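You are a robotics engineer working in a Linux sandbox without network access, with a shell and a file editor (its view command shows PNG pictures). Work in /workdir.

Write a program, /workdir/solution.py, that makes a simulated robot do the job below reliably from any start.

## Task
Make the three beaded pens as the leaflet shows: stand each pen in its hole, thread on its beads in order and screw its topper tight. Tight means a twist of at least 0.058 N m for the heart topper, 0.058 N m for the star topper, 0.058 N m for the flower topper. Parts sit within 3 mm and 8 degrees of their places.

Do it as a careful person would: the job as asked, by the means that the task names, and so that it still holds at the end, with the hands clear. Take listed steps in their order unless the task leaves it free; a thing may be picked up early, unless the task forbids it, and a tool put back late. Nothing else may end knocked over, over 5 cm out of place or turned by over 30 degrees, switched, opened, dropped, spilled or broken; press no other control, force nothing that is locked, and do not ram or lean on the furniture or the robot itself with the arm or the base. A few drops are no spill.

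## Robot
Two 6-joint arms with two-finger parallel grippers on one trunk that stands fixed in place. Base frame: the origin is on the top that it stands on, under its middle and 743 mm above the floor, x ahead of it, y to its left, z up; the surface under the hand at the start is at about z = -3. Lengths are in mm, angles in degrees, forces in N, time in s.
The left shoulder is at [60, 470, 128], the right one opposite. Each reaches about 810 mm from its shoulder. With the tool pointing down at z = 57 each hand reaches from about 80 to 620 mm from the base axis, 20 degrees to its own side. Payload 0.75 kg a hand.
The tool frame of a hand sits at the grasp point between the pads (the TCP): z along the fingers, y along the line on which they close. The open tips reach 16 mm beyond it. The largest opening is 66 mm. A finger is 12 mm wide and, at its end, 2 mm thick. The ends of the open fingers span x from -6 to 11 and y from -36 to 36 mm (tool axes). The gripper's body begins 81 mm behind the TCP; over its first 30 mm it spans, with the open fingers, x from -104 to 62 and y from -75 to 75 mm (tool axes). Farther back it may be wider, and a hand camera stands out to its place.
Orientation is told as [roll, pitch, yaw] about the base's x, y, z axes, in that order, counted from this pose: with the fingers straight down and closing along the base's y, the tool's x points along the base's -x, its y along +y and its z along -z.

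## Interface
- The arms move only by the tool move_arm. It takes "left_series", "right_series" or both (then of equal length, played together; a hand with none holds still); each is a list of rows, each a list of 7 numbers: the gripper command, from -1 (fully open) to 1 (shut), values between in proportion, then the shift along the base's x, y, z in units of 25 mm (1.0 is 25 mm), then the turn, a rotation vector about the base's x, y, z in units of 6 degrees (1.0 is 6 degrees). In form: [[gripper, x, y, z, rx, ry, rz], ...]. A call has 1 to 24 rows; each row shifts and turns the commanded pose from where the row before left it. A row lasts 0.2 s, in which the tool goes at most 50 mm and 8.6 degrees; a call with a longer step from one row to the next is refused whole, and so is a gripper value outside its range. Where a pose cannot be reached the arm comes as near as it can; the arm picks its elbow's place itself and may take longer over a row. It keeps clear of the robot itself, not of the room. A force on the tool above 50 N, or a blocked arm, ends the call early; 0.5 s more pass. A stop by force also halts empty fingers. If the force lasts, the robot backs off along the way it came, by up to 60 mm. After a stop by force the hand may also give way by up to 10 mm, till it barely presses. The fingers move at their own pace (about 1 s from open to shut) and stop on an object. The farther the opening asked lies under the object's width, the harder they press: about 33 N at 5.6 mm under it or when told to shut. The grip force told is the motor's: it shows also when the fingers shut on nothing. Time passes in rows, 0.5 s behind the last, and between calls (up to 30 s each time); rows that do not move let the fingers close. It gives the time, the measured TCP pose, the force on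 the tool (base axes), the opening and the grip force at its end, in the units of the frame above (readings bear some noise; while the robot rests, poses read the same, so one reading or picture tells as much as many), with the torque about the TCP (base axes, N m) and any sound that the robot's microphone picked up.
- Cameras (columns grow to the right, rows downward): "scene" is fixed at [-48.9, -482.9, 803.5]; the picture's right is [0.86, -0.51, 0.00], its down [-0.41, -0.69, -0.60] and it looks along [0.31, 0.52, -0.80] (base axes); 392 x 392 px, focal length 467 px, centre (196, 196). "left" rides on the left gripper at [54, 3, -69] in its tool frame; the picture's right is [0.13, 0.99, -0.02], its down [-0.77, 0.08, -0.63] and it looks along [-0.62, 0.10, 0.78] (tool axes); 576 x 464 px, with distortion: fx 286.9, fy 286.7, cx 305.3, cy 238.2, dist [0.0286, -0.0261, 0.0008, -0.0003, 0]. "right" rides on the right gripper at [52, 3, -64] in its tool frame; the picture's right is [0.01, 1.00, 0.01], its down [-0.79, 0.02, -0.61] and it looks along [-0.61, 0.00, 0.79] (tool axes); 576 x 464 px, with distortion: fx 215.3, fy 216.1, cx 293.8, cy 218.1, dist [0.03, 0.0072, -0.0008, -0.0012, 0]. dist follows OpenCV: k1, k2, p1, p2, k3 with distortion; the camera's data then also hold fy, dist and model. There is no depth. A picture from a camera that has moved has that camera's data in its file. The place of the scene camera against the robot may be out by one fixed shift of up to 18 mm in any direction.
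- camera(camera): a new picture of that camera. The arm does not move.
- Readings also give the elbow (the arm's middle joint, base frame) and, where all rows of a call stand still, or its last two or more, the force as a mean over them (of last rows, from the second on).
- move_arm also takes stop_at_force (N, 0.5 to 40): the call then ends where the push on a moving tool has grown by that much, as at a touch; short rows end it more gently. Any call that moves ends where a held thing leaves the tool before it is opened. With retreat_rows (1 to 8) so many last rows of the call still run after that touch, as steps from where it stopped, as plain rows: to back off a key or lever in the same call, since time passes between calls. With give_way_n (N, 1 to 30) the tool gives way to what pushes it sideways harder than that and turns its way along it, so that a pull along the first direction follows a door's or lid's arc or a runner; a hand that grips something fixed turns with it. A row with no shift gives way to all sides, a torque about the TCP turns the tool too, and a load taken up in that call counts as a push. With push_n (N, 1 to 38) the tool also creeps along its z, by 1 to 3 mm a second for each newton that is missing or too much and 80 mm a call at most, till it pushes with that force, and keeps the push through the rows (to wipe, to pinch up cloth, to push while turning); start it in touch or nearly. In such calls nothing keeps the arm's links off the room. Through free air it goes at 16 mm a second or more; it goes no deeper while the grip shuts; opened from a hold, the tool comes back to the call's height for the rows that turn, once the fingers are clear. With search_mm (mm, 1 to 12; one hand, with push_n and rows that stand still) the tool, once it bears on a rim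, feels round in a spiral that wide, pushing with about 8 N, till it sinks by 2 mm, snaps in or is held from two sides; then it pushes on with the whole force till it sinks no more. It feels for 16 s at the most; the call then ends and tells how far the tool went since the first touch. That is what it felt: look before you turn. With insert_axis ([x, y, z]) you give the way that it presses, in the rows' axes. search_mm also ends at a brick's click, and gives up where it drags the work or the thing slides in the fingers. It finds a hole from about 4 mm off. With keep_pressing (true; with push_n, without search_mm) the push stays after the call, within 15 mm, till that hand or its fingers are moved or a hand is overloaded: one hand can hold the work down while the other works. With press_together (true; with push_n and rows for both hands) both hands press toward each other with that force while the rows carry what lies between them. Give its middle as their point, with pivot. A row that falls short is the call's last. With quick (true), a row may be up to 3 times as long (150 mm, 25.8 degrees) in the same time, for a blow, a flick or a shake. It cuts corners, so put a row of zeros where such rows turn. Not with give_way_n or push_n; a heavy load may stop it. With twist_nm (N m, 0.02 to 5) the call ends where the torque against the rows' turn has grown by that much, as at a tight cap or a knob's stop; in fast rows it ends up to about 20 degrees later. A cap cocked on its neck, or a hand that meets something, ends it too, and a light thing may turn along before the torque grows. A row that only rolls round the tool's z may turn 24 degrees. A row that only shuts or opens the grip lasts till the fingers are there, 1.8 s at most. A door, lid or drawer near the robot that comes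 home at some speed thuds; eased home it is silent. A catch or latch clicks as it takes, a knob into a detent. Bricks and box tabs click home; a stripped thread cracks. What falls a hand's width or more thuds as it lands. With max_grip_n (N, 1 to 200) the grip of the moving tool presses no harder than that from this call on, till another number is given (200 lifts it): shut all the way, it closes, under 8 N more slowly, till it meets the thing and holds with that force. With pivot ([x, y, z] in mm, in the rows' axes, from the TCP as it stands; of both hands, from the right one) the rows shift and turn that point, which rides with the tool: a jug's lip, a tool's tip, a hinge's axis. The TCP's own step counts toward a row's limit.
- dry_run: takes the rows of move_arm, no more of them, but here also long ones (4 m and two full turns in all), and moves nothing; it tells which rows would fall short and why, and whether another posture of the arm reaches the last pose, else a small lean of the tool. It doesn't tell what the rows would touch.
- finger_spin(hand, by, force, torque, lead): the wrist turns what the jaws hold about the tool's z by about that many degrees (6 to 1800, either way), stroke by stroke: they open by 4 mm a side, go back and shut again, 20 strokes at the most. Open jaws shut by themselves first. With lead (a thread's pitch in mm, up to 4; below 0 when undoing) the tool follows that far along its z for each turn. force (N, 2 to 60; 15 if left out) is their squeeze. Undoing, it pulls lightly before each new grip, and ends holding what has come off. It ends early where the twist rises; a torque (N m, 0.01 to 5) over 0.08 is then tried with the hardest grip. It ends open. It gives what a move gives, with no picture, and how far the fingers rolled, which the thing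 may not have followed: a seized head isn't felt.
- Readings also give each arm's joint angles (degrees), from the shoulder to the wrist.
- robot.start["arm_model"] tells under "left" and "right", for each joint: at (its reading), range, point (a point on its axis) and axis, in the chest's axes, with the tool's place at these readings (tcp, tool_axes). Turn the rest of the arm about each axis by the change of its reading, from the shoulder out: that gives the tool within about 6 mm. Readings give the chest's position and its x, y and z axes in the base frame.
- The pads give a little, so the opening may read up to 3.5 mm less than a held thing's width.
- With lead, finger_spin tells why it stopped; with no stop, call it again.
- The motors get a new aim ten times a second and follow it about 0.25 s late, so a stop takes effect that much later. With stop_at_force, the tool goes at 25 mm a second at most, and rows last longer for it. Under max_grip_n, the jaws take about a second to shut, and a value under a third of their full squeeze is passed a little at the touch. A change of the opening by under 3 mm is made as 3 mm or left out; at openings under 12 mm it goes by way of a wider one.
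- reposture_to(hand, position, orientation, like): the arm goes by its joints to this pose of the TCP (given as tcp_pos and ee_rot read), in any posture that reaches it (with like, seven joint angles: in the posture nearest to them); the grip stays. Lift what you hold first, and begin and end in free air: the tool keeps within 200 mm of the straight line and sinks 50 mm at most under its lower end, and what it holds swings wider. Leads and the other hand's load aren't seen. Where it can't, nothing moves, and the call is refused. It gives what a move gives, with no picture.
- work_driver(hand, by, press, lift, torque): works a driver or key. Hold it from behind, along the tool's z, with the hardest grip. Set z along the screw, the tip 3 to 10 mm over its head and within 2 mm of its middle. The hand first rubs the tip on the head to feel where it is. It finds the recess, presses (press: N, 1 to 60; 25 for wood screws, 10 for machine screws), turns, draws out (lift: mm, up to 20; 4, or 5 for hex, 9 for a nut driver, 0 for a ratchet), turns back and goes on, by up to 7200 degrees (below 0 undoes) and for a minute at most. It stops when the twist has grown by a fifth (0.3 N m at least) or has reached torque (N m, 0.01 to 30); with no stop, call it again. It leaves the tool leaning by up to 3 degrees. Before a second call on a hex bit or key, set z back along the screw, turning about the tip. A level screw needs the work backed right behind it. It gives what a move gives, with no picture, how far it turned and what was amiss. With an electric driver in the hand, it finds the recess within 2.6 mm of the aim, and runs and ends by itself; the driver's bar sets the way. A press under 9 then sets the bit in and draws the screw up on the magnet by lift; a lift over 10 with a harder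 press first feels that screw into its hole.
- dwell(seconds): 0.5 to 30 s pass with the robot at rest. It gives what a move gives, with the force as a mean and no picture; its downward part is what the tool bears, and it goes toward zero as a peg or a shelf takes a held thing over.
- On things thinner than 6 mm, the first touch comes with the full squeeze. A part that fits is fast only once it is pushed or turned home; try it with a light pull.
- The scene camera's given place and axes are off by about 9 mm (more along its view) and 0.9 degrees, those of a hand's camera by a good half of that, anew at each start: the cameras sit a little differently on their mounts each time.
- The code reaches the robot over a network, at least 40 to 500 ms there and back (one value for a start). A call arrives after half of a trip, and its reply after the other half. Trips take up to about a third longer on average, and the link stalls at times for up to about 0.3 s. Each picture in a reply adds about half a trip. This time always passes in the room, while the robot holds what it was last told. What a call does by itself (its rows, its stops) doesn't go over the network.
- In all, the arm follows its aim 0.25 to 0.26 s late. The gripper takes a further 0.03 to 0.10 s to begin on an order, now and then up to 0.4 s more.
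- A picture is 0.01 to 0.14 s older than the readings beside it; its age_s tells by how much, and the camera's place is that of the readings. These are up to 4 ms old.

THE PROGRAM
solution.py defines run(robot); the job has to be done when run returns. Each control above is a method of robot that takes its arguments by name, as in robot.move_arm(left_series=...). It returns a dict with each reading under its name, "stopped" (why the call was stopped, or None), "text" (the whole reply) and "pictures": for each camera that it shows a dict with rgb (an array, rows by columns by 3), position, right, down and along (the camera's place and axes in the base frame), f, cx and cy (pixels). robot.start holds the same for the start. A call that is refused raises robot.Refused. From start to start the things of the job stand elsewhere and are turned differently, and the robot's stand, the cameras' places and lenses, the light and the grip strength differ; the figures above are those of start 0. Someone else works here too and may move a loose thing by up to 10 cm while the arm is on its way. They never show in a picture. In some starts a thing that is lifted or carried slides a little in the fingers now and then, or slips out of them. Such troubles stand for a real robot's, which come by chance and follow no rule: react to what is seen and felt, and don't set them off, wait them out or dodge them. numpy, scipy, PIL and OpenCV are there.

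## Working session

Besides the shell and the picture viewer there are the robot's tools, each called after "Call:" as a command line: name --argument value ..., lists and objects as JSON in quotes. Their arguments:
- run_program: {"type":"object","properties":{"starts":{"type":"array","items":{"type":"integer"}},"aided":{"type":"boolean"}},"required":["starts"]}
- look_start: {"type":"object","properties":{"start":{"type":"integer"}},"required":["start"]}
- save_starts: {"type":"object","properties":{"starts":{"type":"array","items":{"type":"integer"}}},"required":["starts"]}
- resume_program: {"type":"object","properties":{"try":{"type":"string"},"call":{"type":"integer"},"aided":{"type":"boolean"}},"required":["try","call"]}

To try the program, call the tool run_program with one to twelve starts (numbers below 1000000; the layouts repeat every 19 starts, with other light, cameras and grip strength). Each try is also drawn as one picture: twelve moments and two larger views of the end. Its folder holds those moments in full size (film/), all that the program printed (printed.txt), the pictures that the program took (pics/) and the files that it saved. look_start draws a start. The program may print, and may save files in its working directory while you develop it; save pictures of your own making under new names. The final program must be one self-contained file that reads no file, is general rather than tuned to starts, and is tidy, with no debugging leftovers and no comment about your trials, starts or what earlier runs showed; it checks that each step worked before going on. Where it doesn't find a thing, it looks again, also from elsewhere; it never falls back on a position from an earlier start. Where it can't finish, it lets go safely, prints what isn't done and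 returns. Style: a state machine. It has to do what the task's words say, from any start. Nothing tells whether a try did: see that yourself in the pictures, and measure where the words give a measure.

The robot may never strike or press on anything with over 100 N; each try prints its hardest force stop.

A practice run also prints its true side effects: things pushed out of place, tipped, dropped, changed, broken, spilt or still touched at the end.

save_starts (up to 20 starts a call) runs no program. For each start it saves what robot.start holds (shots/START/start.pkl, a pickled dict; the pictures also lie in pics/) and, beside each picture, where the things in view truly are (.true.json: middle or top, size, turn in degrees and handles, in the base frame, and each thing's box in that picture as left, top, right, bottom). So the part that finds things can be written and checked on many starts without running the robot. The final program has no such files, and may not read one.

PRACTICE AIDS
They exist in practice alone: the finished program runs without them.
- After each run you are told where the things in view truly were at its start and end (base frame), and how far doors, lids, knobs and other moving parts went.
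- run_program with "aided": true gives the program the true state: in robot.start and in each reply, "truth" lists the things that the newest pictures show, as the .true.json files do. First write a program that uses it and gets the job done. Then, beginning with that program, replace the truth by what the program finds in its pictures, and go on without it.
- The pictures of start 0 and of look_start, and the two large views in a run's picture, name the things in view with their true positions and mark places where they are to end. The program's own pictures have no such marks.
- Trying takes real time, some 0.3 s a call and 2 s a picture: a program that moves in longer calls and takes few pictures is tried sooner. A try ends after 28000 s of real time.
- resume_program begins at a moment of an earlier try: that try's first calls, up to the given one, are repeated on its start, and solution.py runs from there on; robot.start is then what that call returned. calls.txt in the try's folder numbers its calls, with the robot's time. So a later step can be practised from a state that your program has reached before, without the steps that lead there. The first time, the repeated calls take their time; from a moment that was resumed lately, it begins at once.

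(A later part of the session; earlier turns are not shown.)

View /workdir/tmp/m.png

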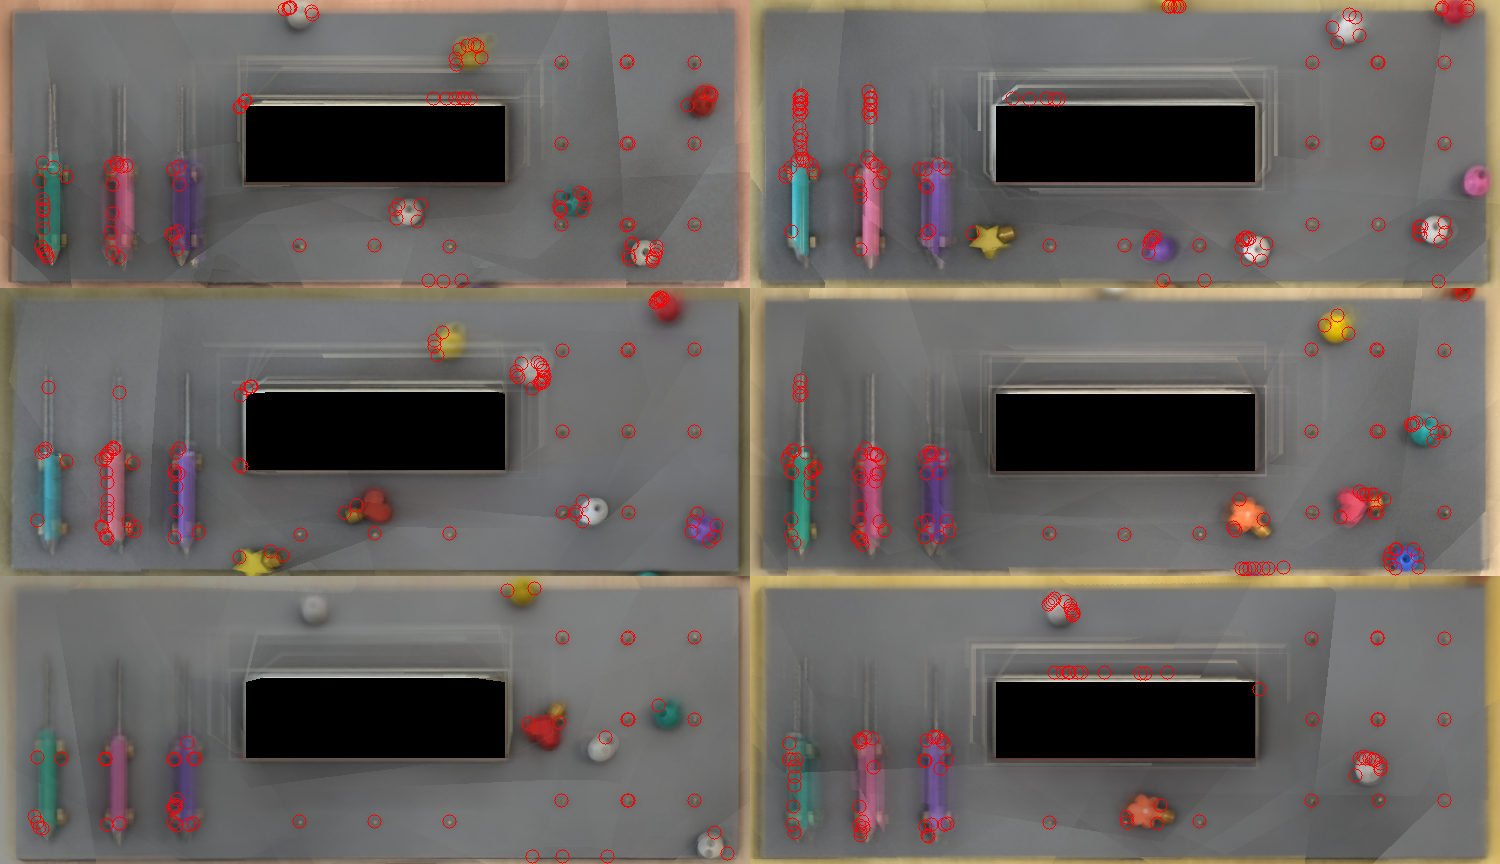

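```bash
cd /workdir && wc -l src/*.py && cat src/00_head.py src/05_colours.py src/10_arm.py
```

```text
  139 src/00_head.py
   45 src/05_colours.py
  274 src/10_arm.py
  243 src/20_camera.py
  145 src/30_fit.py
  121 src/40_kit.py
   67 src/45_leaflet.py
  437 src/50_parts.py
  103 src/55_chart.py
  104 src/60_room.py
  130 src/65_scene.py
  171 src/70_plan.py
 1979 total
"""Makes the three beaded pens that the leaflet shows.

The arms first calibrate themselves from their own pictures. After that every part is
found, taken, checked in the fingers, fitted and checked again by a state machine (Job).
Lengths are in mm, angles in radians unless a name says otherwise, poses are 4x4 matrices.
"""
import itertools
from dataclasses import dataclass
from enum import Enum, auto
from typing import NamedTuple

import cv2
import numpy as np
from scipy import ndimage, sparse
from scipy.optimize import least_squares, linear_sum_assignment
from scipy.sparse.csgraph import connected_components
from scipy.spatial.distance import cdist
from scipy.spatial.transform import Rotation

DEG = np.pi / 180
EX, EY, EZ = np.eye(3)
SIDES = ("left", "right")


class Setback(Exception):
    """A step did not work out; the state machine decides what to do next."""


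class Stopped(Setback):
    """The robot cut a move short."""


# --------------------------------------------------------------------------- geometry

def norm(v):
    return np.linalg.norm(v, axis=-1)


def unit(v):
    v = np.asarray(v, float)
    return v / np.maximum(norm(v), 1e-12)[..., None]


def dot(a, b):
    return np.sum(np.multiply(a, b), axis=-1)


def angle_between(a, b):
    return np.arccos(np.clip(dot(unit(a), unit(b)), -1, 1))


def across(v, axis):
    """The part of v at right angles to the unit vector axis."""
    return v - dot(v, axis)[..., None] * axis


def turn(vector):
    return Rotation.from_rotvec(vector).as_matrix()


def turn_vector(matrix):
    return Rotation.from_matrix(matrix).as_rotvec()


def swing(a, b):
    """The smallest rotation that takes direction a to direction b."""
    axis = np.cross(a, b)
    if norm(axis) < 1e-9:
        axis = np.cross(a, [0.6, 0.8, 0.1])
    return turn(unit(axis) * angle_between(a, b))


def about(axis, angle):
    """Rotations about coordinate axis 0, 1 or 2, for one angle or an array of them."""
    angle = np.asarray(angle, float)
    m = np.zeros(angle.shape + (3, 3))
    i, j = (axis + 1) % 3, (axis + 2) % 3
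    m[..., axis, axis] = 1
    m[..., i, i] = m[..., j, j] = np.cos(angle)
    m[..., j, i] = np.sin(angle)
    m[..., i, j] = -np.sin(angle)
    return m


def skew(v):
    return np.cross(np.eye(3), np.asarray(v)[..., None, :])


def transposed(m):
    return np.swapaxes(m, -1, -2)


def pose(rotation=np.eye(3), place=np.zeros(3)):
    rotation, place = np.asarray(rotation, float), np.asarray(place, float)
    t = np.zeros(np.broadcast_shapes(rotation.shape[:-2], place.shape[:-1]) + (4, 4))
    t[..., :3, :3], t[..., :3, 3], t[..., 3, 3] = rotation, place, 1
    return t


def inverse(t):
    back = transposed(t[..., :3, :3])
    return pose(back, -(back @ t[..., :3, 3:])[..., 0])


def shifted(t, by):
    return pose(t[..., :3, :3], t[..., :3, 3] + by)


def turned(t, rotation, pivot):
    return pose(rotation, pivot - rotation @ pivot) @ t


def apply(t, points):
    """Points moved by one pose."""
    return np.asarray(points, float) @ t[:3, :3].T + t[:3, 3]


def ring(count):
    angles = np.arange(count) * 2 * np.pi / count
    return np.stack([np.cos(angles), np.sin(angles), 0 * angles], -1)


def dome(count):
    """Directions spread evenly over the upper half of a sphere."""
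    z, angles = (np.arange(count) + 0.5) / count, np.arange(count) * np.pi * (3 - np.sqrt(5))
    return np.c_[np.sqrt(1 - z * z) * np.cos(angles), np.sqrt(1 - z * z) * np.sin(angles), z]


def ball_row(start, end, radius, count):
    """Balls along a line, as rows of x, y, z and radius."""
    return np.c_[np.linspace(start, end, count), np.full(count, radius)]


def moved_balls(frames, balls):
    """Balls moved by one pose or by each of several."""
    centres = balls[:, :3] @ transposed(frames[..., :3, :3]) + frames[..., None, :3, 3]
    return np.concatenate([centres, np.broadcast_to(balls[:, 3:], centres.shape[:-1] + (1,))], -1)


# --------------------------------------------------------------------------- colours

# Hue and its tolerance in degrees, least and most saturation, and least brightness of each
# paint, in a picture that shows the board as a middle grey.
PAINTS = {
    "any": (0, 999, -1, 2, -1),
    "white": (0, 999, -1, 0.22, 0.22),
    "red": (357, 19, 0.58, 2, 0.10),
    "pink": (334, 28, 0.28, 0.68, 0.14),
    "purple": (270, 30, 0.22, 2, 0.12),
    "blue": (217, 20, 0.33, 2, 0.12),
    "teal": (168, 32, 0.30, 2, 0.10),
    "yellow": (50, 19, 0.50, 2, 0.14),
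    "orange": (22, 15, 0.50, 2, 0.14),
    "brass": (38, 22, 0.48, 2, 0.14),
}
PAINT = {name: index for index, name in enumerate(PAINTS)}
SHADES = {"white": (1, 1, 1), "red": (1, 0.18, 0.2), "pink": (1, 0.42, 0.62), "purple": (0.72, 0.48, 1),
          "blue": (0.32, 0.56, 1), "teal": (0.32, 1, 0.9), "yellow": (1, 0.84, 0.2), "orange": (1, 0.5, 0.22)}
WOODY_PAINTS = [PAINT["yellow"], PAINT["orange"], PAINT["brass"]]


def ramp(value, middle, width):
    return np.clip((value - middle) / width + 0.5, 0, 1)


def hsv(colours):
    flat = np.asarray(colours, np.float32).reshape(1, -1, 3)
    return np.moveaxis(cv2.cvtColor(flat, cv2.COLOR_RGB2HSV).reshape(np.shape(colours)), -1, 0)


def likeness(colours, paints):
    """How well colours suit rows of a palette, from 0 to 1."""
    hue, saturation, value = hsv(colours)
    middle, tolerance, pale, rich, dark = np.moveaxis(paints, -1, 0)
    return (ramp(tolerance, np.abs((hue - middle + 180) % 360 - 180), 10) * ramp(value, dark, 0.08)
            * ramp(saturation, pale, 0.14) * ramp(rich, saturation, 0.1))


def named(colours, names):
    """Shares out some paint names among as many colours. Also tells the worst mismatch, as an angle."""
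    mismatch = angle_between(np.array(colours)[:, None], [SHADES[name] for name in names])
    rows, chosen = linear_sum_assignment(mismatch ** 2)
    return [names[k] for k in chosen], mismatch[rows, chosen].max()

# --------------------------------------------------------------------------- arms

TOOL_DOWN = np.diag([-1.0, 1.0, -1.0])
WRIST_TO_TOOL = np.array([[0, 0, 1], [0, 1, 0], [-1, 0, 0.0]])
MOVING_JOINTS = [0, 1, 3, 4, 5, 6]
FULL_OPENING = 66.0
FINGER_TIP = 16.3
PINCH = np.array([2.0, 0, 9.5])     # where in the tool frame small things are held
# Sections of a finger: z, least and most x, inner and outer y beyond half the opening.
FINGER_SECTIONS = np.array([[FINGER_TIP, -2, 8, 0, 2], [0, -8.5, 11.5, 0.5, 10], [-35, -23, 20, 3, 25],
                            [-55, -30, 31, 5, 29], [-68, -30, 31, 5, 29]])
FINGER = np.array([[x, y, row[0]] for row in FINGER_SECTIONS for x in row[1:3] for y in row[3:]])
CARRIAGE = np.array(list(itertools.product((-30, 31), (12, 50), (-52, -72))))


def tool_axes(heading, pitch, lean=0.0):
    """Fingers down, then pitched ahead, leaned to the left and turned to a heading."""
    return about(2, heading) @ about(0, lean) @ about(1, -np.asarray(pitch)) @ TOOL_DOWN


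class Linkage:
    """Geometry of one arm, with its elbow up and its wrist bent downward."""

    def __init__(self, model, chest):
        at = np.radians(model["at"])[MOVING_JOINTS]
        points = np.array(model["point"])[MOVING_JOINTS]
        mirror = np.sign(model["axis"][0][2])
        self.signs = np.array([mirror, 1, 1, mirror, 1, mirror])
        self.shoulder = points[1] + chest
        upper = points[2] - points[1]
        self.crank = np.arctan2(norm(upper[:2]), upper[2]) - at[1]
        self.upper, self.fore = norm(upper), norm(points[4] - points[2])
        self.hand = norm(model["tcp"] - points[4])
        self.low, self.high = np.radians(model["range"])[MOVING_JOINTS].T
        self.low[2] = self.crank
        self.low[4] = 8 * DEG

    def chain(self, q):
        """Elbow, wrist and tool pose for joint angles q."""
        q = np.moveaxis(q * self.signs, -1, 0)
        waist = about(2, q[0])
        elbow = self.shoulder + (waist @ about(1, q[1] + self.crank))[..., 2] * self.upper
        forearm = waist @ about(1, q[1] + q[2] - np.pi / 2)
        wrist = elbow + forearm[..., 0] * self.fore
        axes = forearm @ about(0, q[3]) @ about(1, q[4]) @ about(0, q[5]) @ WRIST_TO_TOOL
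        return elbow, wrist, pose(axes, wrist + axes[..., 2] * self.hand)

    def forward(self, q):
        return self.chain(q)[2]

    def solve(self, t):
        """Joint angles for tool poses; NaN beyond the arm's reach."""
        w = t[..., :3, 3] - t[..., :3, 2] * self.hand - self.shoulder
        waist, span = np.arctan2(w[..., 1], w[..., 0]), norm(w)
        a, b = self.upper, self.fore
        with np.errstate(invalid="ignore"):
            lift = np.arccos((a * a + span * span - b * b) / (2 * a * span))
            elbow = np.arccos((span * span - a * a - b * b) / (2 * a * b)) + self.crank
        shoulder = np.arctan2(norm(w[..., :2]), w[..., 2]) - lift - self.crank
        forearm = about(2, waist) @ about(1, shoulder + elbow - np.pi / 2)
        m = transposed(forearm) @ t[..., :3, :3] @ WRIST_TO_TOOL.T
        return self.signs * np.stack([waist, shoulder, elbow, np.arctan2(m[..., 1, 0], -m[..., 2, 0]),
                                      np.arccos(np.clip(m[..., 0, 0], -1, 1)),
                                      np.arctan2(m[..., 0, 1], m[..., 0, 2])], -1)

    def softness(self, q):
        """How far each joint sags under the arm's weight, and how far friction holds it back."""
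        elbow, wrist, tool = self.chain(q)
        out = unit(np.append((wrist - self.shoulder)[:2], 0))
        hand = wrist + 100 * tool[:3, 2] - 10 * tool[:3, 0]
        load = 9.81e-3 * (0.85 * elbow + 0.55 * wrist + 0.62 * hand - 2.02 * self.shoulder) @ out
        step = np.eye(6)[3:5] * 1e-3
        rise = (self.forward(q + step) - tool)[:, 2] @ [-10, 0, -100, 1] / 1e-3
        wrist_load = -9.81e-3 * 0.63 * rise
        sag = [0, 0.17 * load + 0.15, 0.39, 0.6 * wrist_load[0], 0.25 * wrist_load[1], 0]
        drag = [0.15, 0.52 + 0.085 * abs(load), 0.46, 0.15, 0.2, 0.18]
        return np.radians(sag), np.radians(drag)


class Body:
    """The line to the robot, with its newest readings and its two arms."""

    def __init__(self, robot):
        self.robot, self.reading = robot, robot.start
        self.arms = [Arm(self, side) for side in SIDES]

    def call(self, name, **arguments):
        try:
            return getattr(self.robot, name)(**arguments)
        except self.robot.Refused as refusal:
            raise Setback(f"the robot refused {name}: {refusal}") from None

    def order(self, name, **arguments):
        """A call that moves. A stop leaves the commanded poses unknown."""
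        self.reading = self.call(name, **arguments)
        if self.reading["stopped"]:
            for arm in self.arms:
                arm.aim, arm.aim_known = arm.read_pose(), False
            raise Stopped(f"the robot stopped: {self.reading['stopped']}")


class Arm:
    """One arm, moved in true poses: joint offsets, sag and friction are made up for."""

    def __init__(self, body, side):
        self.body, self.side = body, side
        self.outward = 1 if side == "left" else -1
        self.links = Linkage(body.reading["arm_model"][side], np.array(body.reading["chest position"]))
        self.offsets = np.zeros(6)
        self.mount, self.base = np.eye(4), np.eye(4)
        self.aim = self.read_pose()
        self.aim_known = False
        self.heading = np.zeros(6)
        self.grip = -1.0
        self.load, self.hold = None, None       # the part in the fingers, and its frame in the tool's
        self.gains, self.clarity, self.table_colour = np.full(3, 1 / 200, np.float32), 1.0, None
        self.palette = np.array(list(PAINTS.values()), np.float32)
        self.bracket = inverse(self.aim) @ camera_pose(body.reading["pictures"][side])
        self.rest = self.solve(pose(TOOL_DOWN, [250, 380 * self.outward, 280]))

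    def read(self, name):
        return np.array(self.body.reading[f"{self.side}_{name}"], float)

    def read_pose(self):
        axes = Rotation.from_euler("xyz", self.read("ee_rot"), degrees=True).as_matrix()
        return pose(axes @ TOOL_DOWN, self.read("tcp_pos"))

    def read_joints(self):
        return np.radians(self.read("joint angles"))[MOVING_JOINTS]

    def correction(self, read_joints):
        """The motion that takes a pose as read to where the hand truly is."""
        return self.forward(read_joints + self.offsets) @ inverse(self.links.forward(read_joints))

    def forward(self, q):
        return self.base @ self.links.forward(q)

    @property
    def tool(self):
        return self.correction(self.read_joints()) @ self.read_pose()

    @property
    def joints(self):
        coarse, fine = self.read_joints() + self.offsets, self.solve(self.tool, -np.pi)
        return fine if np.all(np.abs(fine - coarse) < 0.5 * DEG) else coarse

    @property
    def opening(self):
        return float(self.read("gripper_width"))

    @property
    def eye(self):
        """The camera's pose in the tool frame."""
        return self.bracket @ self.mount

    def solve(self, tool, margin=4 * DEG):
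        """True joint angles for true tool poses; NaN where a joint would near its stop."""
        q = self.links.solve(inverse(self.base) @ tool)
        read = q - self.offsets
        inside = np.all((read > self.links.low + margin) & (read < self.links.high - margin), -1)
        return np.where(inside[..., None], q, np.nan)

    def raised(self, q, height, back=0.0):
        """The posture q drawn back toward the shoulder and lifted to at least a height."""
        tool = self.forward(q)
        inward = unit(across(self.links.shoulder - tool[:3, 3], EZ))
        lift = EZ * max(height - tool[2, 3], 0)
        for tilt in np.arange(0, 61, 5) * DEG:
            found = self.solve(pose(turn(np.cross(EZ, inward) * tilt) @ tool[:3, :3],
                                    tool[:3, 3] + lift + inward * back))
            if np.abs(found - q).max() < 2:
                return found
        return q

    def look(self):
        return View(self.body.call("camera", camera=self.side)["pictures"][self.side], self)

    def set_aim(self, q):
        """Goes to q by an absolute order, after which the commanded pose is known."""
        order = q - self.offsets - self.links.softness(q)[0]
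        aim = self.links.forward(order)
        angles = Rotation.from_matrix(aim[:3, :3] @ TOOL_DOWN).as_euler("xyz", degrees=True)
        self.body.order("reposture_to", hand=self.side, position=aim[:3, 3].tolist(), orientation=angles.tolist(),
                        like=np.insert(np.degrees(order), 2, 0).tolist())
        self.aim, self.aim_known, self.heading = aim, True, np.zeros(6)

    def send(self, aims, **options):
        """Plays commanded poses, one a row."""
        rows, last = [], self.aim
        for aim in aims:
            shift = aim[:3, 3] - last[:3, 3]
            twist = np.degrees(turn_vector(aim[:3, :3] @ last[:3, :3].T))
            parts = int(max(norm(shift) / 49, norm(twist) / 8.4)) + 1
            rows += [[self.grip, *(shift / 25 / parts).tolist(), *(twist / 6 / parts).tolist()]] * parts
            last = aim
        calls = -(-len(rows) // 24)
        size = -(-len(rows) // calls)
        for first in range(0, len(rows), size):
            self.body.order("move_arm", **{f"{self.side}_series": rows[first:first + size]}, **options)
        self.aim = last

    def follow(self, path):
        """Goes along true joint angles, one a row, each joint led by its friction."""
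        aims = []
        for before, q in zip(path, path[1:]):
            self.heading = np.clip(self.heading + (q - before) / (0.08 * DEG), -1, 1)
            sag, drag = self.links.softness(q)
            aims.append(self.links.forward(q - self.offsets - sag + drag * self.heading))
        self.send(aims)

    def paced(self, corners, speed):
        """Rows along a joint path that start and end softly; speed is in mm a row."""
        corners = np.asarray(corners)
        fine = np.concatenate([np.linspace(a, b, 12, endpoint=False) for a, b in zip(corners, corners[1:])]
                              + [corners[-1:]])
        tools = self.links.forward(fine)
        steps = np.maximum.reduce([
            norm(np.diff(tools[:, :3, 3], axis=0)),
            norm(turn_vector(tools[1:, :3, :3] @ transposed(tools[:-1, :3, :3]))) * 5.5 / DEG,
            np.abs(np.diff(fine, axis=0)).max(1) * 4 / DEG])
        along = np.append(0, np.cumsum(steps + 1e-9))
        marks, step = [0.0], 0.0
        while marks[-1] < along[-1]:
            left = along[-1] - marks[-1]
            step = min(speed, step + 14, max(0.55 * left, 0.6))
            marks.append(along[-1] if left < step + 0.2 else marks[-1] + step)
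        return np.stack([np.interp(marks, along, joint) for joint in fine.T], -1)

    def move(self, corners, speed=38):
        """Goes to each of some postures in turn, slowing down at each."""
        corners = [self.joints, *corners]
        legs = [self.paced(leg, speed)[1:] for leg in zip(corners, corners[1:])]
        self.follow(np.concatenate([corners[:1], *legs]))

    def line(self, start, end):
        """Postures along a straight line between two tool poses."""
        shares = np.linspace(0, 1, 9)[:, None]
        twist = turn_vector(end[:3, :3] @ start[:3, :3].T)
        return self.solve(pose(turn(shares * twist) @ start[:3, :3],
                               start[:3, 3] + shares * (end[:3, 3] - start[:3, 3])), 1 * DEG)

    def slide(self, end, speed=8):
        """Moves the tool in a straight line."""
        path = self.line(self.tool, end)
        if not np.abs(np.diff(path, axis=0)).max() < 1:
            raise Setback(f"the {self.side} arm cannot reach there")
        self.follow(self.paced(path, speed))

    def open(self, width=FULL_OPENING, **options):
        """Sets the fingers' opening and waits till they stand still."""
        self.grip = float(np.clip(1 - 2 * width / FULL_OPENING, -1, 1))
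        for _ in range(4):
            before = self.opening
            self.send([self.aim] * 2, **options)
            if min(abs(self.opening - width), abs(self.opening - before)) < 1.5:
                return

    def shut_on(self, width, force=200):
        """Shuts the fingers and tells whether they then hold something of about a width."""
        self.open(0, max_grip_n=force)
        return -4.5 < self.opening - width < 2.5

    @property
    def twist(self):
        """The torque in N m with which the hand turns clockwise, with the wrist's friction."""
        return -self.read("moment") @ self.read_pose()[:3, 2]

    def strain(self, q):
        """How awkward postures are; infinite for those out of reach."""
        cost = (0.7 * np.abs(q[..., 3]) + 0.35 * np.abs(q[..., 5]) + 2 * np.maximum(q[..., 4] - 1.9, 0)
                + 3 * np.maximum(self.links.crank + 0.8 - q[..., 2], 0) + 4 * np.maximum(0.6 - q[..., 4], 0))
        return np.where(np.isfinite(cost), cost, np.inf)
```

```bash
cd /workdir && cat src/20_camera.py src/30_fit.py
```

```text
# --------------------------------------------------------------------------- cameras

def camera_pose(picture):
    axes = np.array([picture["right"], picture["down"], picture["along"]], float).T
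    return pose(Rotation.from_matrix(axes).as_matrix(), picture["position"])


class View:
    """A hand camera's picture with the true pose of the camera and of the tool."""

    def __init__(self, picture, arm):
        self.arm, self.opening = arm, arm.opening
        self.rgb = np.ascontiguousarray(picture["rgb"], np.uint8)
        self.focal = np.array([picture["f"], picture.get("fy", picture["f"])])
        self.centre = np.array([picture["cx"], picture["cy"]]) - 0.5
        self.distortion = np.array(picture.get("dist", np.zeros(5)), float)
        self.read_joints, self.read_pose = arm.read_joints(), camera_pose(picture)
        self.hiding = Room()
        self.locate()

    def locate(self):
        arm = self.arm
        self.pose = arm.correction(self.read_joints) @ self.read_pose @ arm.mount
        self.tool = self.pose @ inverse(arm.eye)
        self.place, self.clear = self.pose[:3, 3], None

    def distort(self, flat):
        k1, k2, p1, p2, k3 = self.distortion
        x, y = flat[..., 0], flat[..., 1]
        r = np.minimum(x * x + y * y, 4.0)
        bend = np.stack([2 * p1 * x * y + p2 * (r + 2 * x * x), p1 * (r + 2 * y * y) + 2 * p2 * x * y], -1)
        return flat * (1 + r * (k1 + r * (k2 + r * k3)))[..., None] + bend * (r < 4)[..., None]

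    def flatten(self, pixels):
        """Pixels as points of the undistorted plane at unit distance."""
        seen = (np.asarray(pixels, float) - self.centre) / self.focal
        flat = seen
        for _ in range(12):
            flat = flat + 0.8 * (seen - self.distort(flat))
        return flat

    def project(self, points):
        local = (np.asarray(points, float) - self.place) @ self.pose[:3, :3]
        flat = local[..., :2] / np.maximum(local[..., 2:], 1e-3)
        return np.clip(self.distort(np.clip(flat, -20, 20)) * self.focal + self.centre, -1e4, 1e4)

    def rays(self, pixels):
        flat = self.flatten(pixels)
        return unit(np.concatenate([flat, np.ones_like(flat[..., :1])], -1)) @ self.pose[:3, :3].T

    def clear_of_fingers(self, margin):
        """Mask of the pixels that lie more than margin from the hand's own fingers."""
        mask = np.ones(self.rgb.shape[:2], np.uint8)
        for side, piece in itertools.product((1, -1), (FINGER, CARRIAGE)):
            corners = (piece + EY * self.opening / 2) * [1, side, 1]
            outline = cv2.convexHull(self.project(apply(self.tool, corners)).round().astype(np.int32))
            cv2.fillConvexPoly(mask, outline, 0)
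            cv2.polylines(mask, [outline], True, 0, 2 * margin + 1)
        return mask > 0

    def shows(self, pixels):
        """Whether pixels lie within the picture and off the fingers."""
        if self.clear is None:
            self.clear = np.pad(self.clear_of_fingers(3)[2:-2, 2:-2], 2)
        height, width = self.clear.shape
        spots = np.clip(np.round(pixels), 0, [width - 1, height - 1]).astype(int)
        return self.clear[spots[..., 1], spots[..., 0]]

    def sees(self, points):
        """Whether points are in the picture, with no finger, box or ball of self.hiding before them."""
        pixels = self.project(points)
        between = np.abs((points - self.tool[:3, 3]) @ self.tool[:3, 1]) < self.opening / 2 + 1.5
        inside = np.all((pixels > 2) & (pixels < np.array(self.rgb.shape[1::-1]) - 3), -1)
        return (self.shows(pixels) | between & inside) & ~self.hiding.hides(self.place, points)

    def grain(self, points):
        """The size of a pixel at points."""
        return np.maximum((points - self.place) @ self.pose[:3, 2], 20) / self.focal[0]

    def likeness(self, colours, paints):
        return likeness(colours, self.arm.palette[paints])

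    def colours(self, pixels):
        """White-balanced colours at pixels."""
        grid = np.asarray(pixels, np.float32).reshape(-1, np.shape(pixels)[-2], 2)
        seen = cv2.remap(self.rgb, grid, None, cv2.INTER_LINEAR, borderMode=cv2.BORDER_REPLICATE)
        return seen.reshape(np.shape(pixels)[:-1] + (3,)) * self.arm.gains

    def on_plane(self, pixels, point, normal=EZ):
        rays = self.rays(pixels)
        return self.place + rays * ((point - self.place) @ normal / (rays @ normal))[..., None]


def meet(origins, rays, groups=None, weights=1.0):
    """The point nearest to a bundle of rays, or one such point for each group of them."""
    index = np.zeros(len(rays), int) if groups is None else groups
    pull = (np.eye(3) - rays[:, :, None] * rays[:, None, :]) * np.reshape(weights, (-1, 1, 1))
    a, b = np.zeros((index.max() + 1, 3, 3)), np.zeros((index.max() + 1, 3))
    np.add.at(a, index, pull + 1e-8 * np.eye(3))
    np.add.at(b, index, (pull @ origins[..., None])[..., 0] + 1e-8 * (origins + 300 * rays))
    points = np.linalg.solve(a + 1e-12 * np.eye(3), b[..., None])[..., 0]
    return points[0] if groups is None else points


class Calibration:
    """Bundle adjustment of both arms' joint offsets and camera mounts on natural features."""

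    PRIOR = np.tile(np.r_[np.radians([1.5, 0.5, 0.7, 3, 2, 4]),             # joint offsets
                          [5] * 3, [0.5 * DEG] * 3,                         # camera on the hand
                          [2] * 3, [0.3 * DEG] * 3], 2)                     # arm on the table
    READING = np.r_[0.12, 0.12, 0.12, np.radians([0.05, 0.05, 0.05])]
    PIXEL = 0.5

    def __init__(self, arms):
        self.arms, self.views, self.spots, self.looks, self.links = arms, [], [], [], []
        self.values = np.zeros(len(self.PRIOR))
        self.points = np.zeros((0, 3))
        self.spread = np.diag(self.PRIOR ** 2)
        self.sift = cv2.SIFT_create(1500, contrastThreshold=0.02, enable_precise_upscale=True)

    def add(self, view):
        grey = cv2.cvtColor(view.rgb, cv2.COLOR_RGB2GRAY)
        grey = cv2.convertScaleAbs(grey, alpha=230 / max(np.percentile(grey, 98), 60))
        keys, looks = self.sift.detectAndCompute(grey, view.clear_of_fingers(9).astype(np.uint8))
        if len(keys) < 20:
            return
        spots = view.flatten([key.pt for key in keys])
        looks = np.sqrt(looks / looks.sum(1, keepdims=True))
        starts = np.cumsum([0] + [len(s) for s in self.spots])
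        for other, known, known_looks, start in zip(self.views, self.spots, self.looks, starts):
            if view.pose[:3, 2] @ other.pose[:3, 2] > 0.3:
                mine, theirs = self.match(spots, looks, known, known_looks,
                                          other.pose[:3, :3].T @ view.pose[:3, :3])
                self.links.append(np.c_[starts[-1] + mine, start + theirs])
        self.views.append(view)
        self.spots.append(spots)
        self.looks.append(looks)

    @staticmethod
    def match(spots, looks, known, known_looks, expected_turn):
        likeness = looks @ known_looks.T
        rows, best = np.arange(len(looks)), likeness.argmax(1)
        mutual, first = likeness.argmax(0)[best] == rows, likeness[rows, best]
        likeness[rows, best] = 0
        good = rows[mutual & (1 - first < 0.6 * (1 - likeness.max(1)))]
        if len(good) >= 15:
            essential, agree = cv2.findEssentialMat(spots[good], known[best[good]], np.eye(3),
                                                    cv2.USAC_MAGSAC, 0.999, 0.004)
            if essential is not None and agree.sum() >= 12:
                turns = np.array(cv2.decomposeEssentialMat(essential[:3])[:2])
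                if norm(turn_vector(turns @ expected_turn.T)).min() < 14 * DEG:
                    good = good[agree.ravel() > 0]
                    return good, best[good]
        return rows[:0], rows[:0]

    def predicted(self, values):
        """Hands a set of values to the arms and returns the views' poses under them."""
        poses = np.zeros((len(self.views), 4, 4))
        for arm, own in zip(self.arms, values.reshape(2, -1)):
            pivot = pose(place=arm.links.shoulder)
            arm.offsets, arm.mount = own[:6].copy(), pose(turn(own[9:12]), own[6:9])
            arm.base = pivot @ pose(turn(own[15:]), own[12:15]) @ inverse(pivot)
            which = [i for i, view in enumerate(self.views) if view.arm is arm]
            joints = np.array([self.views[i].read_joints for i in which])
            read = np.array([self.views[i].read_pose for i in which])
            poses[which] = arm.correction(joints) @ read @ arm.mount
        return poses

    @staticmethod
    def difference(a, b):
        return np.c_[a[:, :3, 3] - b[:, :3, 3], turn_vector(a[:, :3, :3] @ transposed(b[:, :3, :3]))].ravel()

    def step(self, poses, points, seen_in, seen_point, spots, softness):
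        """One Gauss-Newton step; returns new poses and points and the pixel errors before it."""
        n, m, k = len(poses), len(points), len(self.values)
        focal = np.array([view.focal[0] for view in self.views])[seen_in]
        back = transposed(poses[seen_in, :3, :3])
        away = points[seen_point] - poses[seen_in, :3, 3]
        local = (back @ away[..., None])[..., 0]
        depth = np.maximum(local[:, 2:], 5)
        miss = (local[:, :2] / depth - spots) * focal[:, None]
        weight = (local[:, 2] > 5) / np.hypot(1, norm(miss) / softness) / self.PIXEL
        by_point = np.concatenate([np.eye(2) / depth[..., None], (-local[:, :2] / depth ** 2)[..., None]], 2)
        by_point = by_point @ back * (focal * weight)[:, None, None]
        by_pose = np.concatenate([-by_point, by_point @ skew(away)], 2)
        weighted = (miss * weight[:, None])[..., None]

        def gathered(blocks, index, count):
            total = np.zeros((count,) + blocks.shape[1:])
            np.add.at(total, index, blocks)
            return total

        def spread_out(blocks):
            rows, columns = np.broadcast_arrays(6 * seen_in[:, None, None] + np.arange(6)[:, None],
                                                3 * seen_point[:, None, None] + np.arange(3))
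            return sparse.csr_matrix((blocks.ravel(), (rows.ravel(), columns.ravel())), (6 * n, 3 * m))

        stiffness = gathered(transposed(by_point) @ by_point, seen_point, m)
        give = np.linalg.inv(stiffness * (1 + 1e-6 * np.eye(3)) + 1e-7 * np.eye(3))
        point_pull = gathered(transposed(by_point) @ weighted, seen_point, m).ravel()
        coupling = transposed(by_pose) @ by_point
        joined, eased = spread_out(coupling), spread_out(coupling @ give[seen_point])
        model = self.predicted(self.values)
        slopes = np.stack([self.difference(self.predicted(self.values + e), model)
                           for e in np.eye(k) * 1e-5], 1) / 1e-5
        noise = np.tile(self.READING, n)
        gap = self.difference(poses, model) / noise
        tie = np.c_[np.eye(6 * n), -slopes] / noise[:, None]
        system, pull = tie.T @ tie, tie.T @ gap
        system[:-k, :-k] += (sparse.block_diag(gathered(transposed(by_pose) @ by_pose, seen_in, n))
                               - eased @ joined.T).toarray()
        pull[:-k] += gathered(transposed(by_pose) @ weighted, seen_in, n).ravel() - eased @ point_pull
        system[-k:, -k:] += np.diag(self.PRIOR ** -2)
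        pull[-k:] += self.values / self.PRIOR ** 2
        spread = np.linalg.inv(system)
        change = -spread @ pull
        self.values, self.spread = self.values + change[-k:], spread[-k:, -k:]
        moves = change[:-k].reshape(n, 6)
        points = points - (give @ (point_pull + joined.T @ change[:-k]).reshape(m, 3, 1))[..., 0]
        return pose(turn(moves[:, 3:]) @ poses[:, :3, :3], poses[:, :3, 3] + moves[:, :3]), points, norm(miss)

    def solve(self):
        """Fits the offsets and hands them to the arms and their views."""
        spots, links = np.concatenate(self.spots), np.concatenate(self.links)
        graph = sparse.coo_matrix((np.ones(len(links)), links.T), (len(spots), len(spots)))
        track = connected_components(graph, directed=False)[1]
        seen_in = np.repeat(np.arange(len(self.views)), [len(s) for s in self.spots])
        keep = np.bincount(track)[track] >= 2
        poses = self.predicted(self.values)
        for softness, limit in ((20, 1e9), (8, 1e9), (3, 12), (1.5, 4), (0.8, 1.5), (0.5, 1.0)):
            spots, seen_in, track = spots[keep], seen_in[keep], np.unique(track[keep], return_inverse=True)[1]
            rays = (poses[seen_in, :3, :3] @ unit(np.c_[spots, np.ones(len(spots))])[..., None])[..., 0]
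            points = meet(poses[seen_in, :3, 3], rays, track)
            for _ in range(4):
                poses, points, errors = self.step(poses, points, seen_in, track, spots, softness)
            keep = errors < limit
        self.points = points[np.bincount(track[keep], minlength=len(points)) >= 3]
        self.errors, self.poses = errors, poses
        self.predicted(self.values)
        for view in self.views:
            view.locate()


# --------------------------------------------------------------------------- fitting shapes to pictures

class Outline(NamedTuple):
    """Points on a shape's edges as one camera sees them."""

    points: np.ndarray
    outward: np.ndarray     # normals of the planes in which the camera's rays graze the edges
    seen: np.ndarray
    paints: np.ndarray      # what lies on the inner side

    @staticmethod
    def of(points, outward, seen=True, paint="any"):
        points, outward = np.broadcast_arrays(points, outward)
        shape = points.shape[:-1]
        return Outline(points, outward, np.broadcast_to(seen, shape), np.full(shape, PAINT[paint]))

    @staticmethod
    def joined(outlines):
        return Outline(*(np.concatenate(field, axis) for field, axis in zip(zip(*outlines), (-2, -2, -1, -1))))

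    def placed(self, frames, scale):
        axes = transposed(frames[..., :3, :3])
        return self._replace(points=scale * self.points @ axes + frames[..., None, :3, 3], outward=self.outward @ axes)

    def shifted(self, by):
        return self._replace(points=self.points + by)

    def only(self, which):
        return self._replace(seen=self.seen & which)


def eye_in(frames, scale, view):
    """The camera's place in a shape's own frame and size, shaped to go with rows of points."""
    return (view.place - frames[..., None, :3, 3]) @ frames[..., :3, :3] / scale


def rim(eye, points, tangents, outward, seen=True, paint="any"):
    """Sharp edges; outward only tells which side is the outer one."""
    normals = unit(np.cross(tangents, points - eye))
    return Outline.of(points, normals * np.where(dot(normals, outward) < 0, -1, 1)[..., None], seen, paint)


def circle(eye, middle, radius, count, outward=0.0, paint="any"):
    spokes = ring(count)
    return rim(eye, middle + radius * spokes, np.cross(EZ, spokes), spokes + outward, True, paint)


def rectangle(eye, half, height, count):
    """A level rectangle, and which of its sides face the camera."""
    sides = np.repeat(ring(4), count, 0)
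    tangents = np.cross(EZ, sides)
    points = (sides + tangents * np.tile(np.linspace(-0.94, 0.94, count), 4)[:, None]) * [*half, 0] + height * EZ
    return rim(eye, points, tangents, sides), dot(eye - points, sides) > 0


def flanks(eye, heights, radii, paint="any"):
    """Both flanks of something round the z axis."""
    heights, radii = (np.repeat(column, 2)[:, None] for column in np.broadcast_arrays(heights, radii))
    toward = eye * [1, 1, 0]
    near = np.minimum(radii / norm(toward)[..., None], 0.9)
    outward = unit(toward) * near + np.cross(EZ, unit(toward)) * np.sqrt(1 - near ** 2) * np.resize([1, -1], radii.shape)
    return Outline.of(heights * EZ + radii * outward, outward, near[..., 0] < 0.6, paint)


def nudged(frames, values):
    """Frames shifted and turned in their own axes."""
    return frames @ pose(turn(values[..., 3:6]), values[..., :3])


def crosses_box(start, ends, half):
    """Whether the lines from start to ends pass through a box round the origin."""
    with np.errstate(divide="ignore", invalid="ignore"):
        a, b = (-half - start) / (ends - start), (half - start) / (ends - start)
    return np.maximum(np.minimum(a, b).max(-1), 0) < np.minimum(np.maximum(a, b).min(-1), 1)


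def crosses_balls(start, ends, balls):
    """Whether the lines from start to ends pass through any of some balls on their way."""
    centres, length = balls[:, :3] - start, norm(ends - start)[..., None]
    along = (ends - start) / length @ centres.T
    return np.any((along > 0) & (along < length + balls[:, 3]) & (dot(centres, centres) - along ** 2 < balls[:, 3] ** 2), -1)


def contrast(inner, outer):
    change = inner - outer
    return norm(change - 0.5 * change.mean(-1, keepdims=True))


def edge_offsets(view, pixels, normals, paints, reach):
    """Where along its normal each outline pixel finds an edge, and how clear that edge is."""
    steps = np.arange(-reach - 2, reach + 2.01, 0.5)
    colours = view.colours(pixels[:, None] + normals[:, None] * steps[:, None])
    inner = (colours[:, :-6] + 2 * colours[:, 1:-5] + 2 * colours[:, 2:-4]) / 5
    outer = (colours[:, 6:] + 2 * colours[:, 5:-1] + 2 * colours[:, 4:-2]) / 5
    strength, offsets = contrast(inner, outer), steps[3:-3]
    suits = view.likeness(inner, paints[:, None])
    score = (np.sqrt(strength) * np.exp(-0.5 * (offsets / reach) ** 2)
             * (0.15 + suits) * (1.5 - view.likeness(outer, paints[:, None])))
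    peak = (strength[:, 1:-1] >= strength[:, :-2]) & (strength[:, 1:-1] > strength[:, 2:])
    rows, best = np.arange(len(pixels)), (score[:, 1:-1] * peak).argmax(1) + 1
    before, top, after = (strength[rows, best + k] for k in (-1, 0, 1))
    between = np.clip((after - before) / np.maximum(4 * top - 2 * before - 2 * after, 1e-6), -0.5, 0.5)
    return offsets[best] + 0.5 * between, ramp(top, 0.045, 0.05) * peak.any(1) * (0.3 + 0.7 * suits[rows, best])


class Fit:
    """Fits the free values of outline(values, view) to the edges in some views.

    The values start at zero and are expected within about spread. share tells how much of the
    outline ends on an edge, and doubt how uncertain the values are.
    """

    def __init__(self, views, outline, spread, reaches=(5, 3, 2, 1.5)):
        spread = np.asarray(spread, float)
        self.values, self.share, self.count, self.doubt = np.zeros(len(spread)), 0.0, 0, spread
        for reach in reaches:
            found = [self.measure(view, outline, spread, reach) for view in views]
            slopes, offsets, clear = (np.concatenate(part) for part in zip(*found))
            if len(offsets) < 6:
                return
            change = np.zeros(len(spread))
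            for softness in np.geomspace(1.5 * reach, max(0.35 * reach, 0.7), 5):
                weights = clear / (1 + ((offsets - slopes @ change) / softness) ** 2) ** 2
                system = slopes.T * weights @ slopes + np.eye(len(spread))
                change = np.linalg.solve(system, slopes.T * weights @ offsets - self.values / spread)
            self.values = self.values + change * spread
            agreeing = clear * (np.abs(offsets - slopes @ change) < 1.0)
            self.share, self.count = agreeing.mean(), agreeing.sum()
            self.doubt = np.sqrt(np.diag(np.linalg.inv(system))) * spread

    def measure(self, view, outline, spread, reach):
        points, outward, seen, paints = outline(self.values, view)
        seen = seen & view.sees(points)
        if not seen.any():
            return np.zeros((0, len(spread))), np.zeros(0), np.zeros(0)
        points, outward = points[seen], outward[seen]
        pixels = view.project(points)
        along = unit(view.project(points + 0.05 * unit(np.cross(outward, points - view.place))) - pixels)
        normals = unit(across(view.project(points + 0.05 * outward) - pixels, along))
        moved = [outline(self.values + step, view).points[seen] for step in np.diag(spread) * 1e-4]
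        slopes = dot(view.project(np.array(moved)) - pixels, normals).T / 1e-4
        offsets, clear = edge_offsets(view, pixels, normals, paints[seen], reach)
        return slopes, offsets, clear
```

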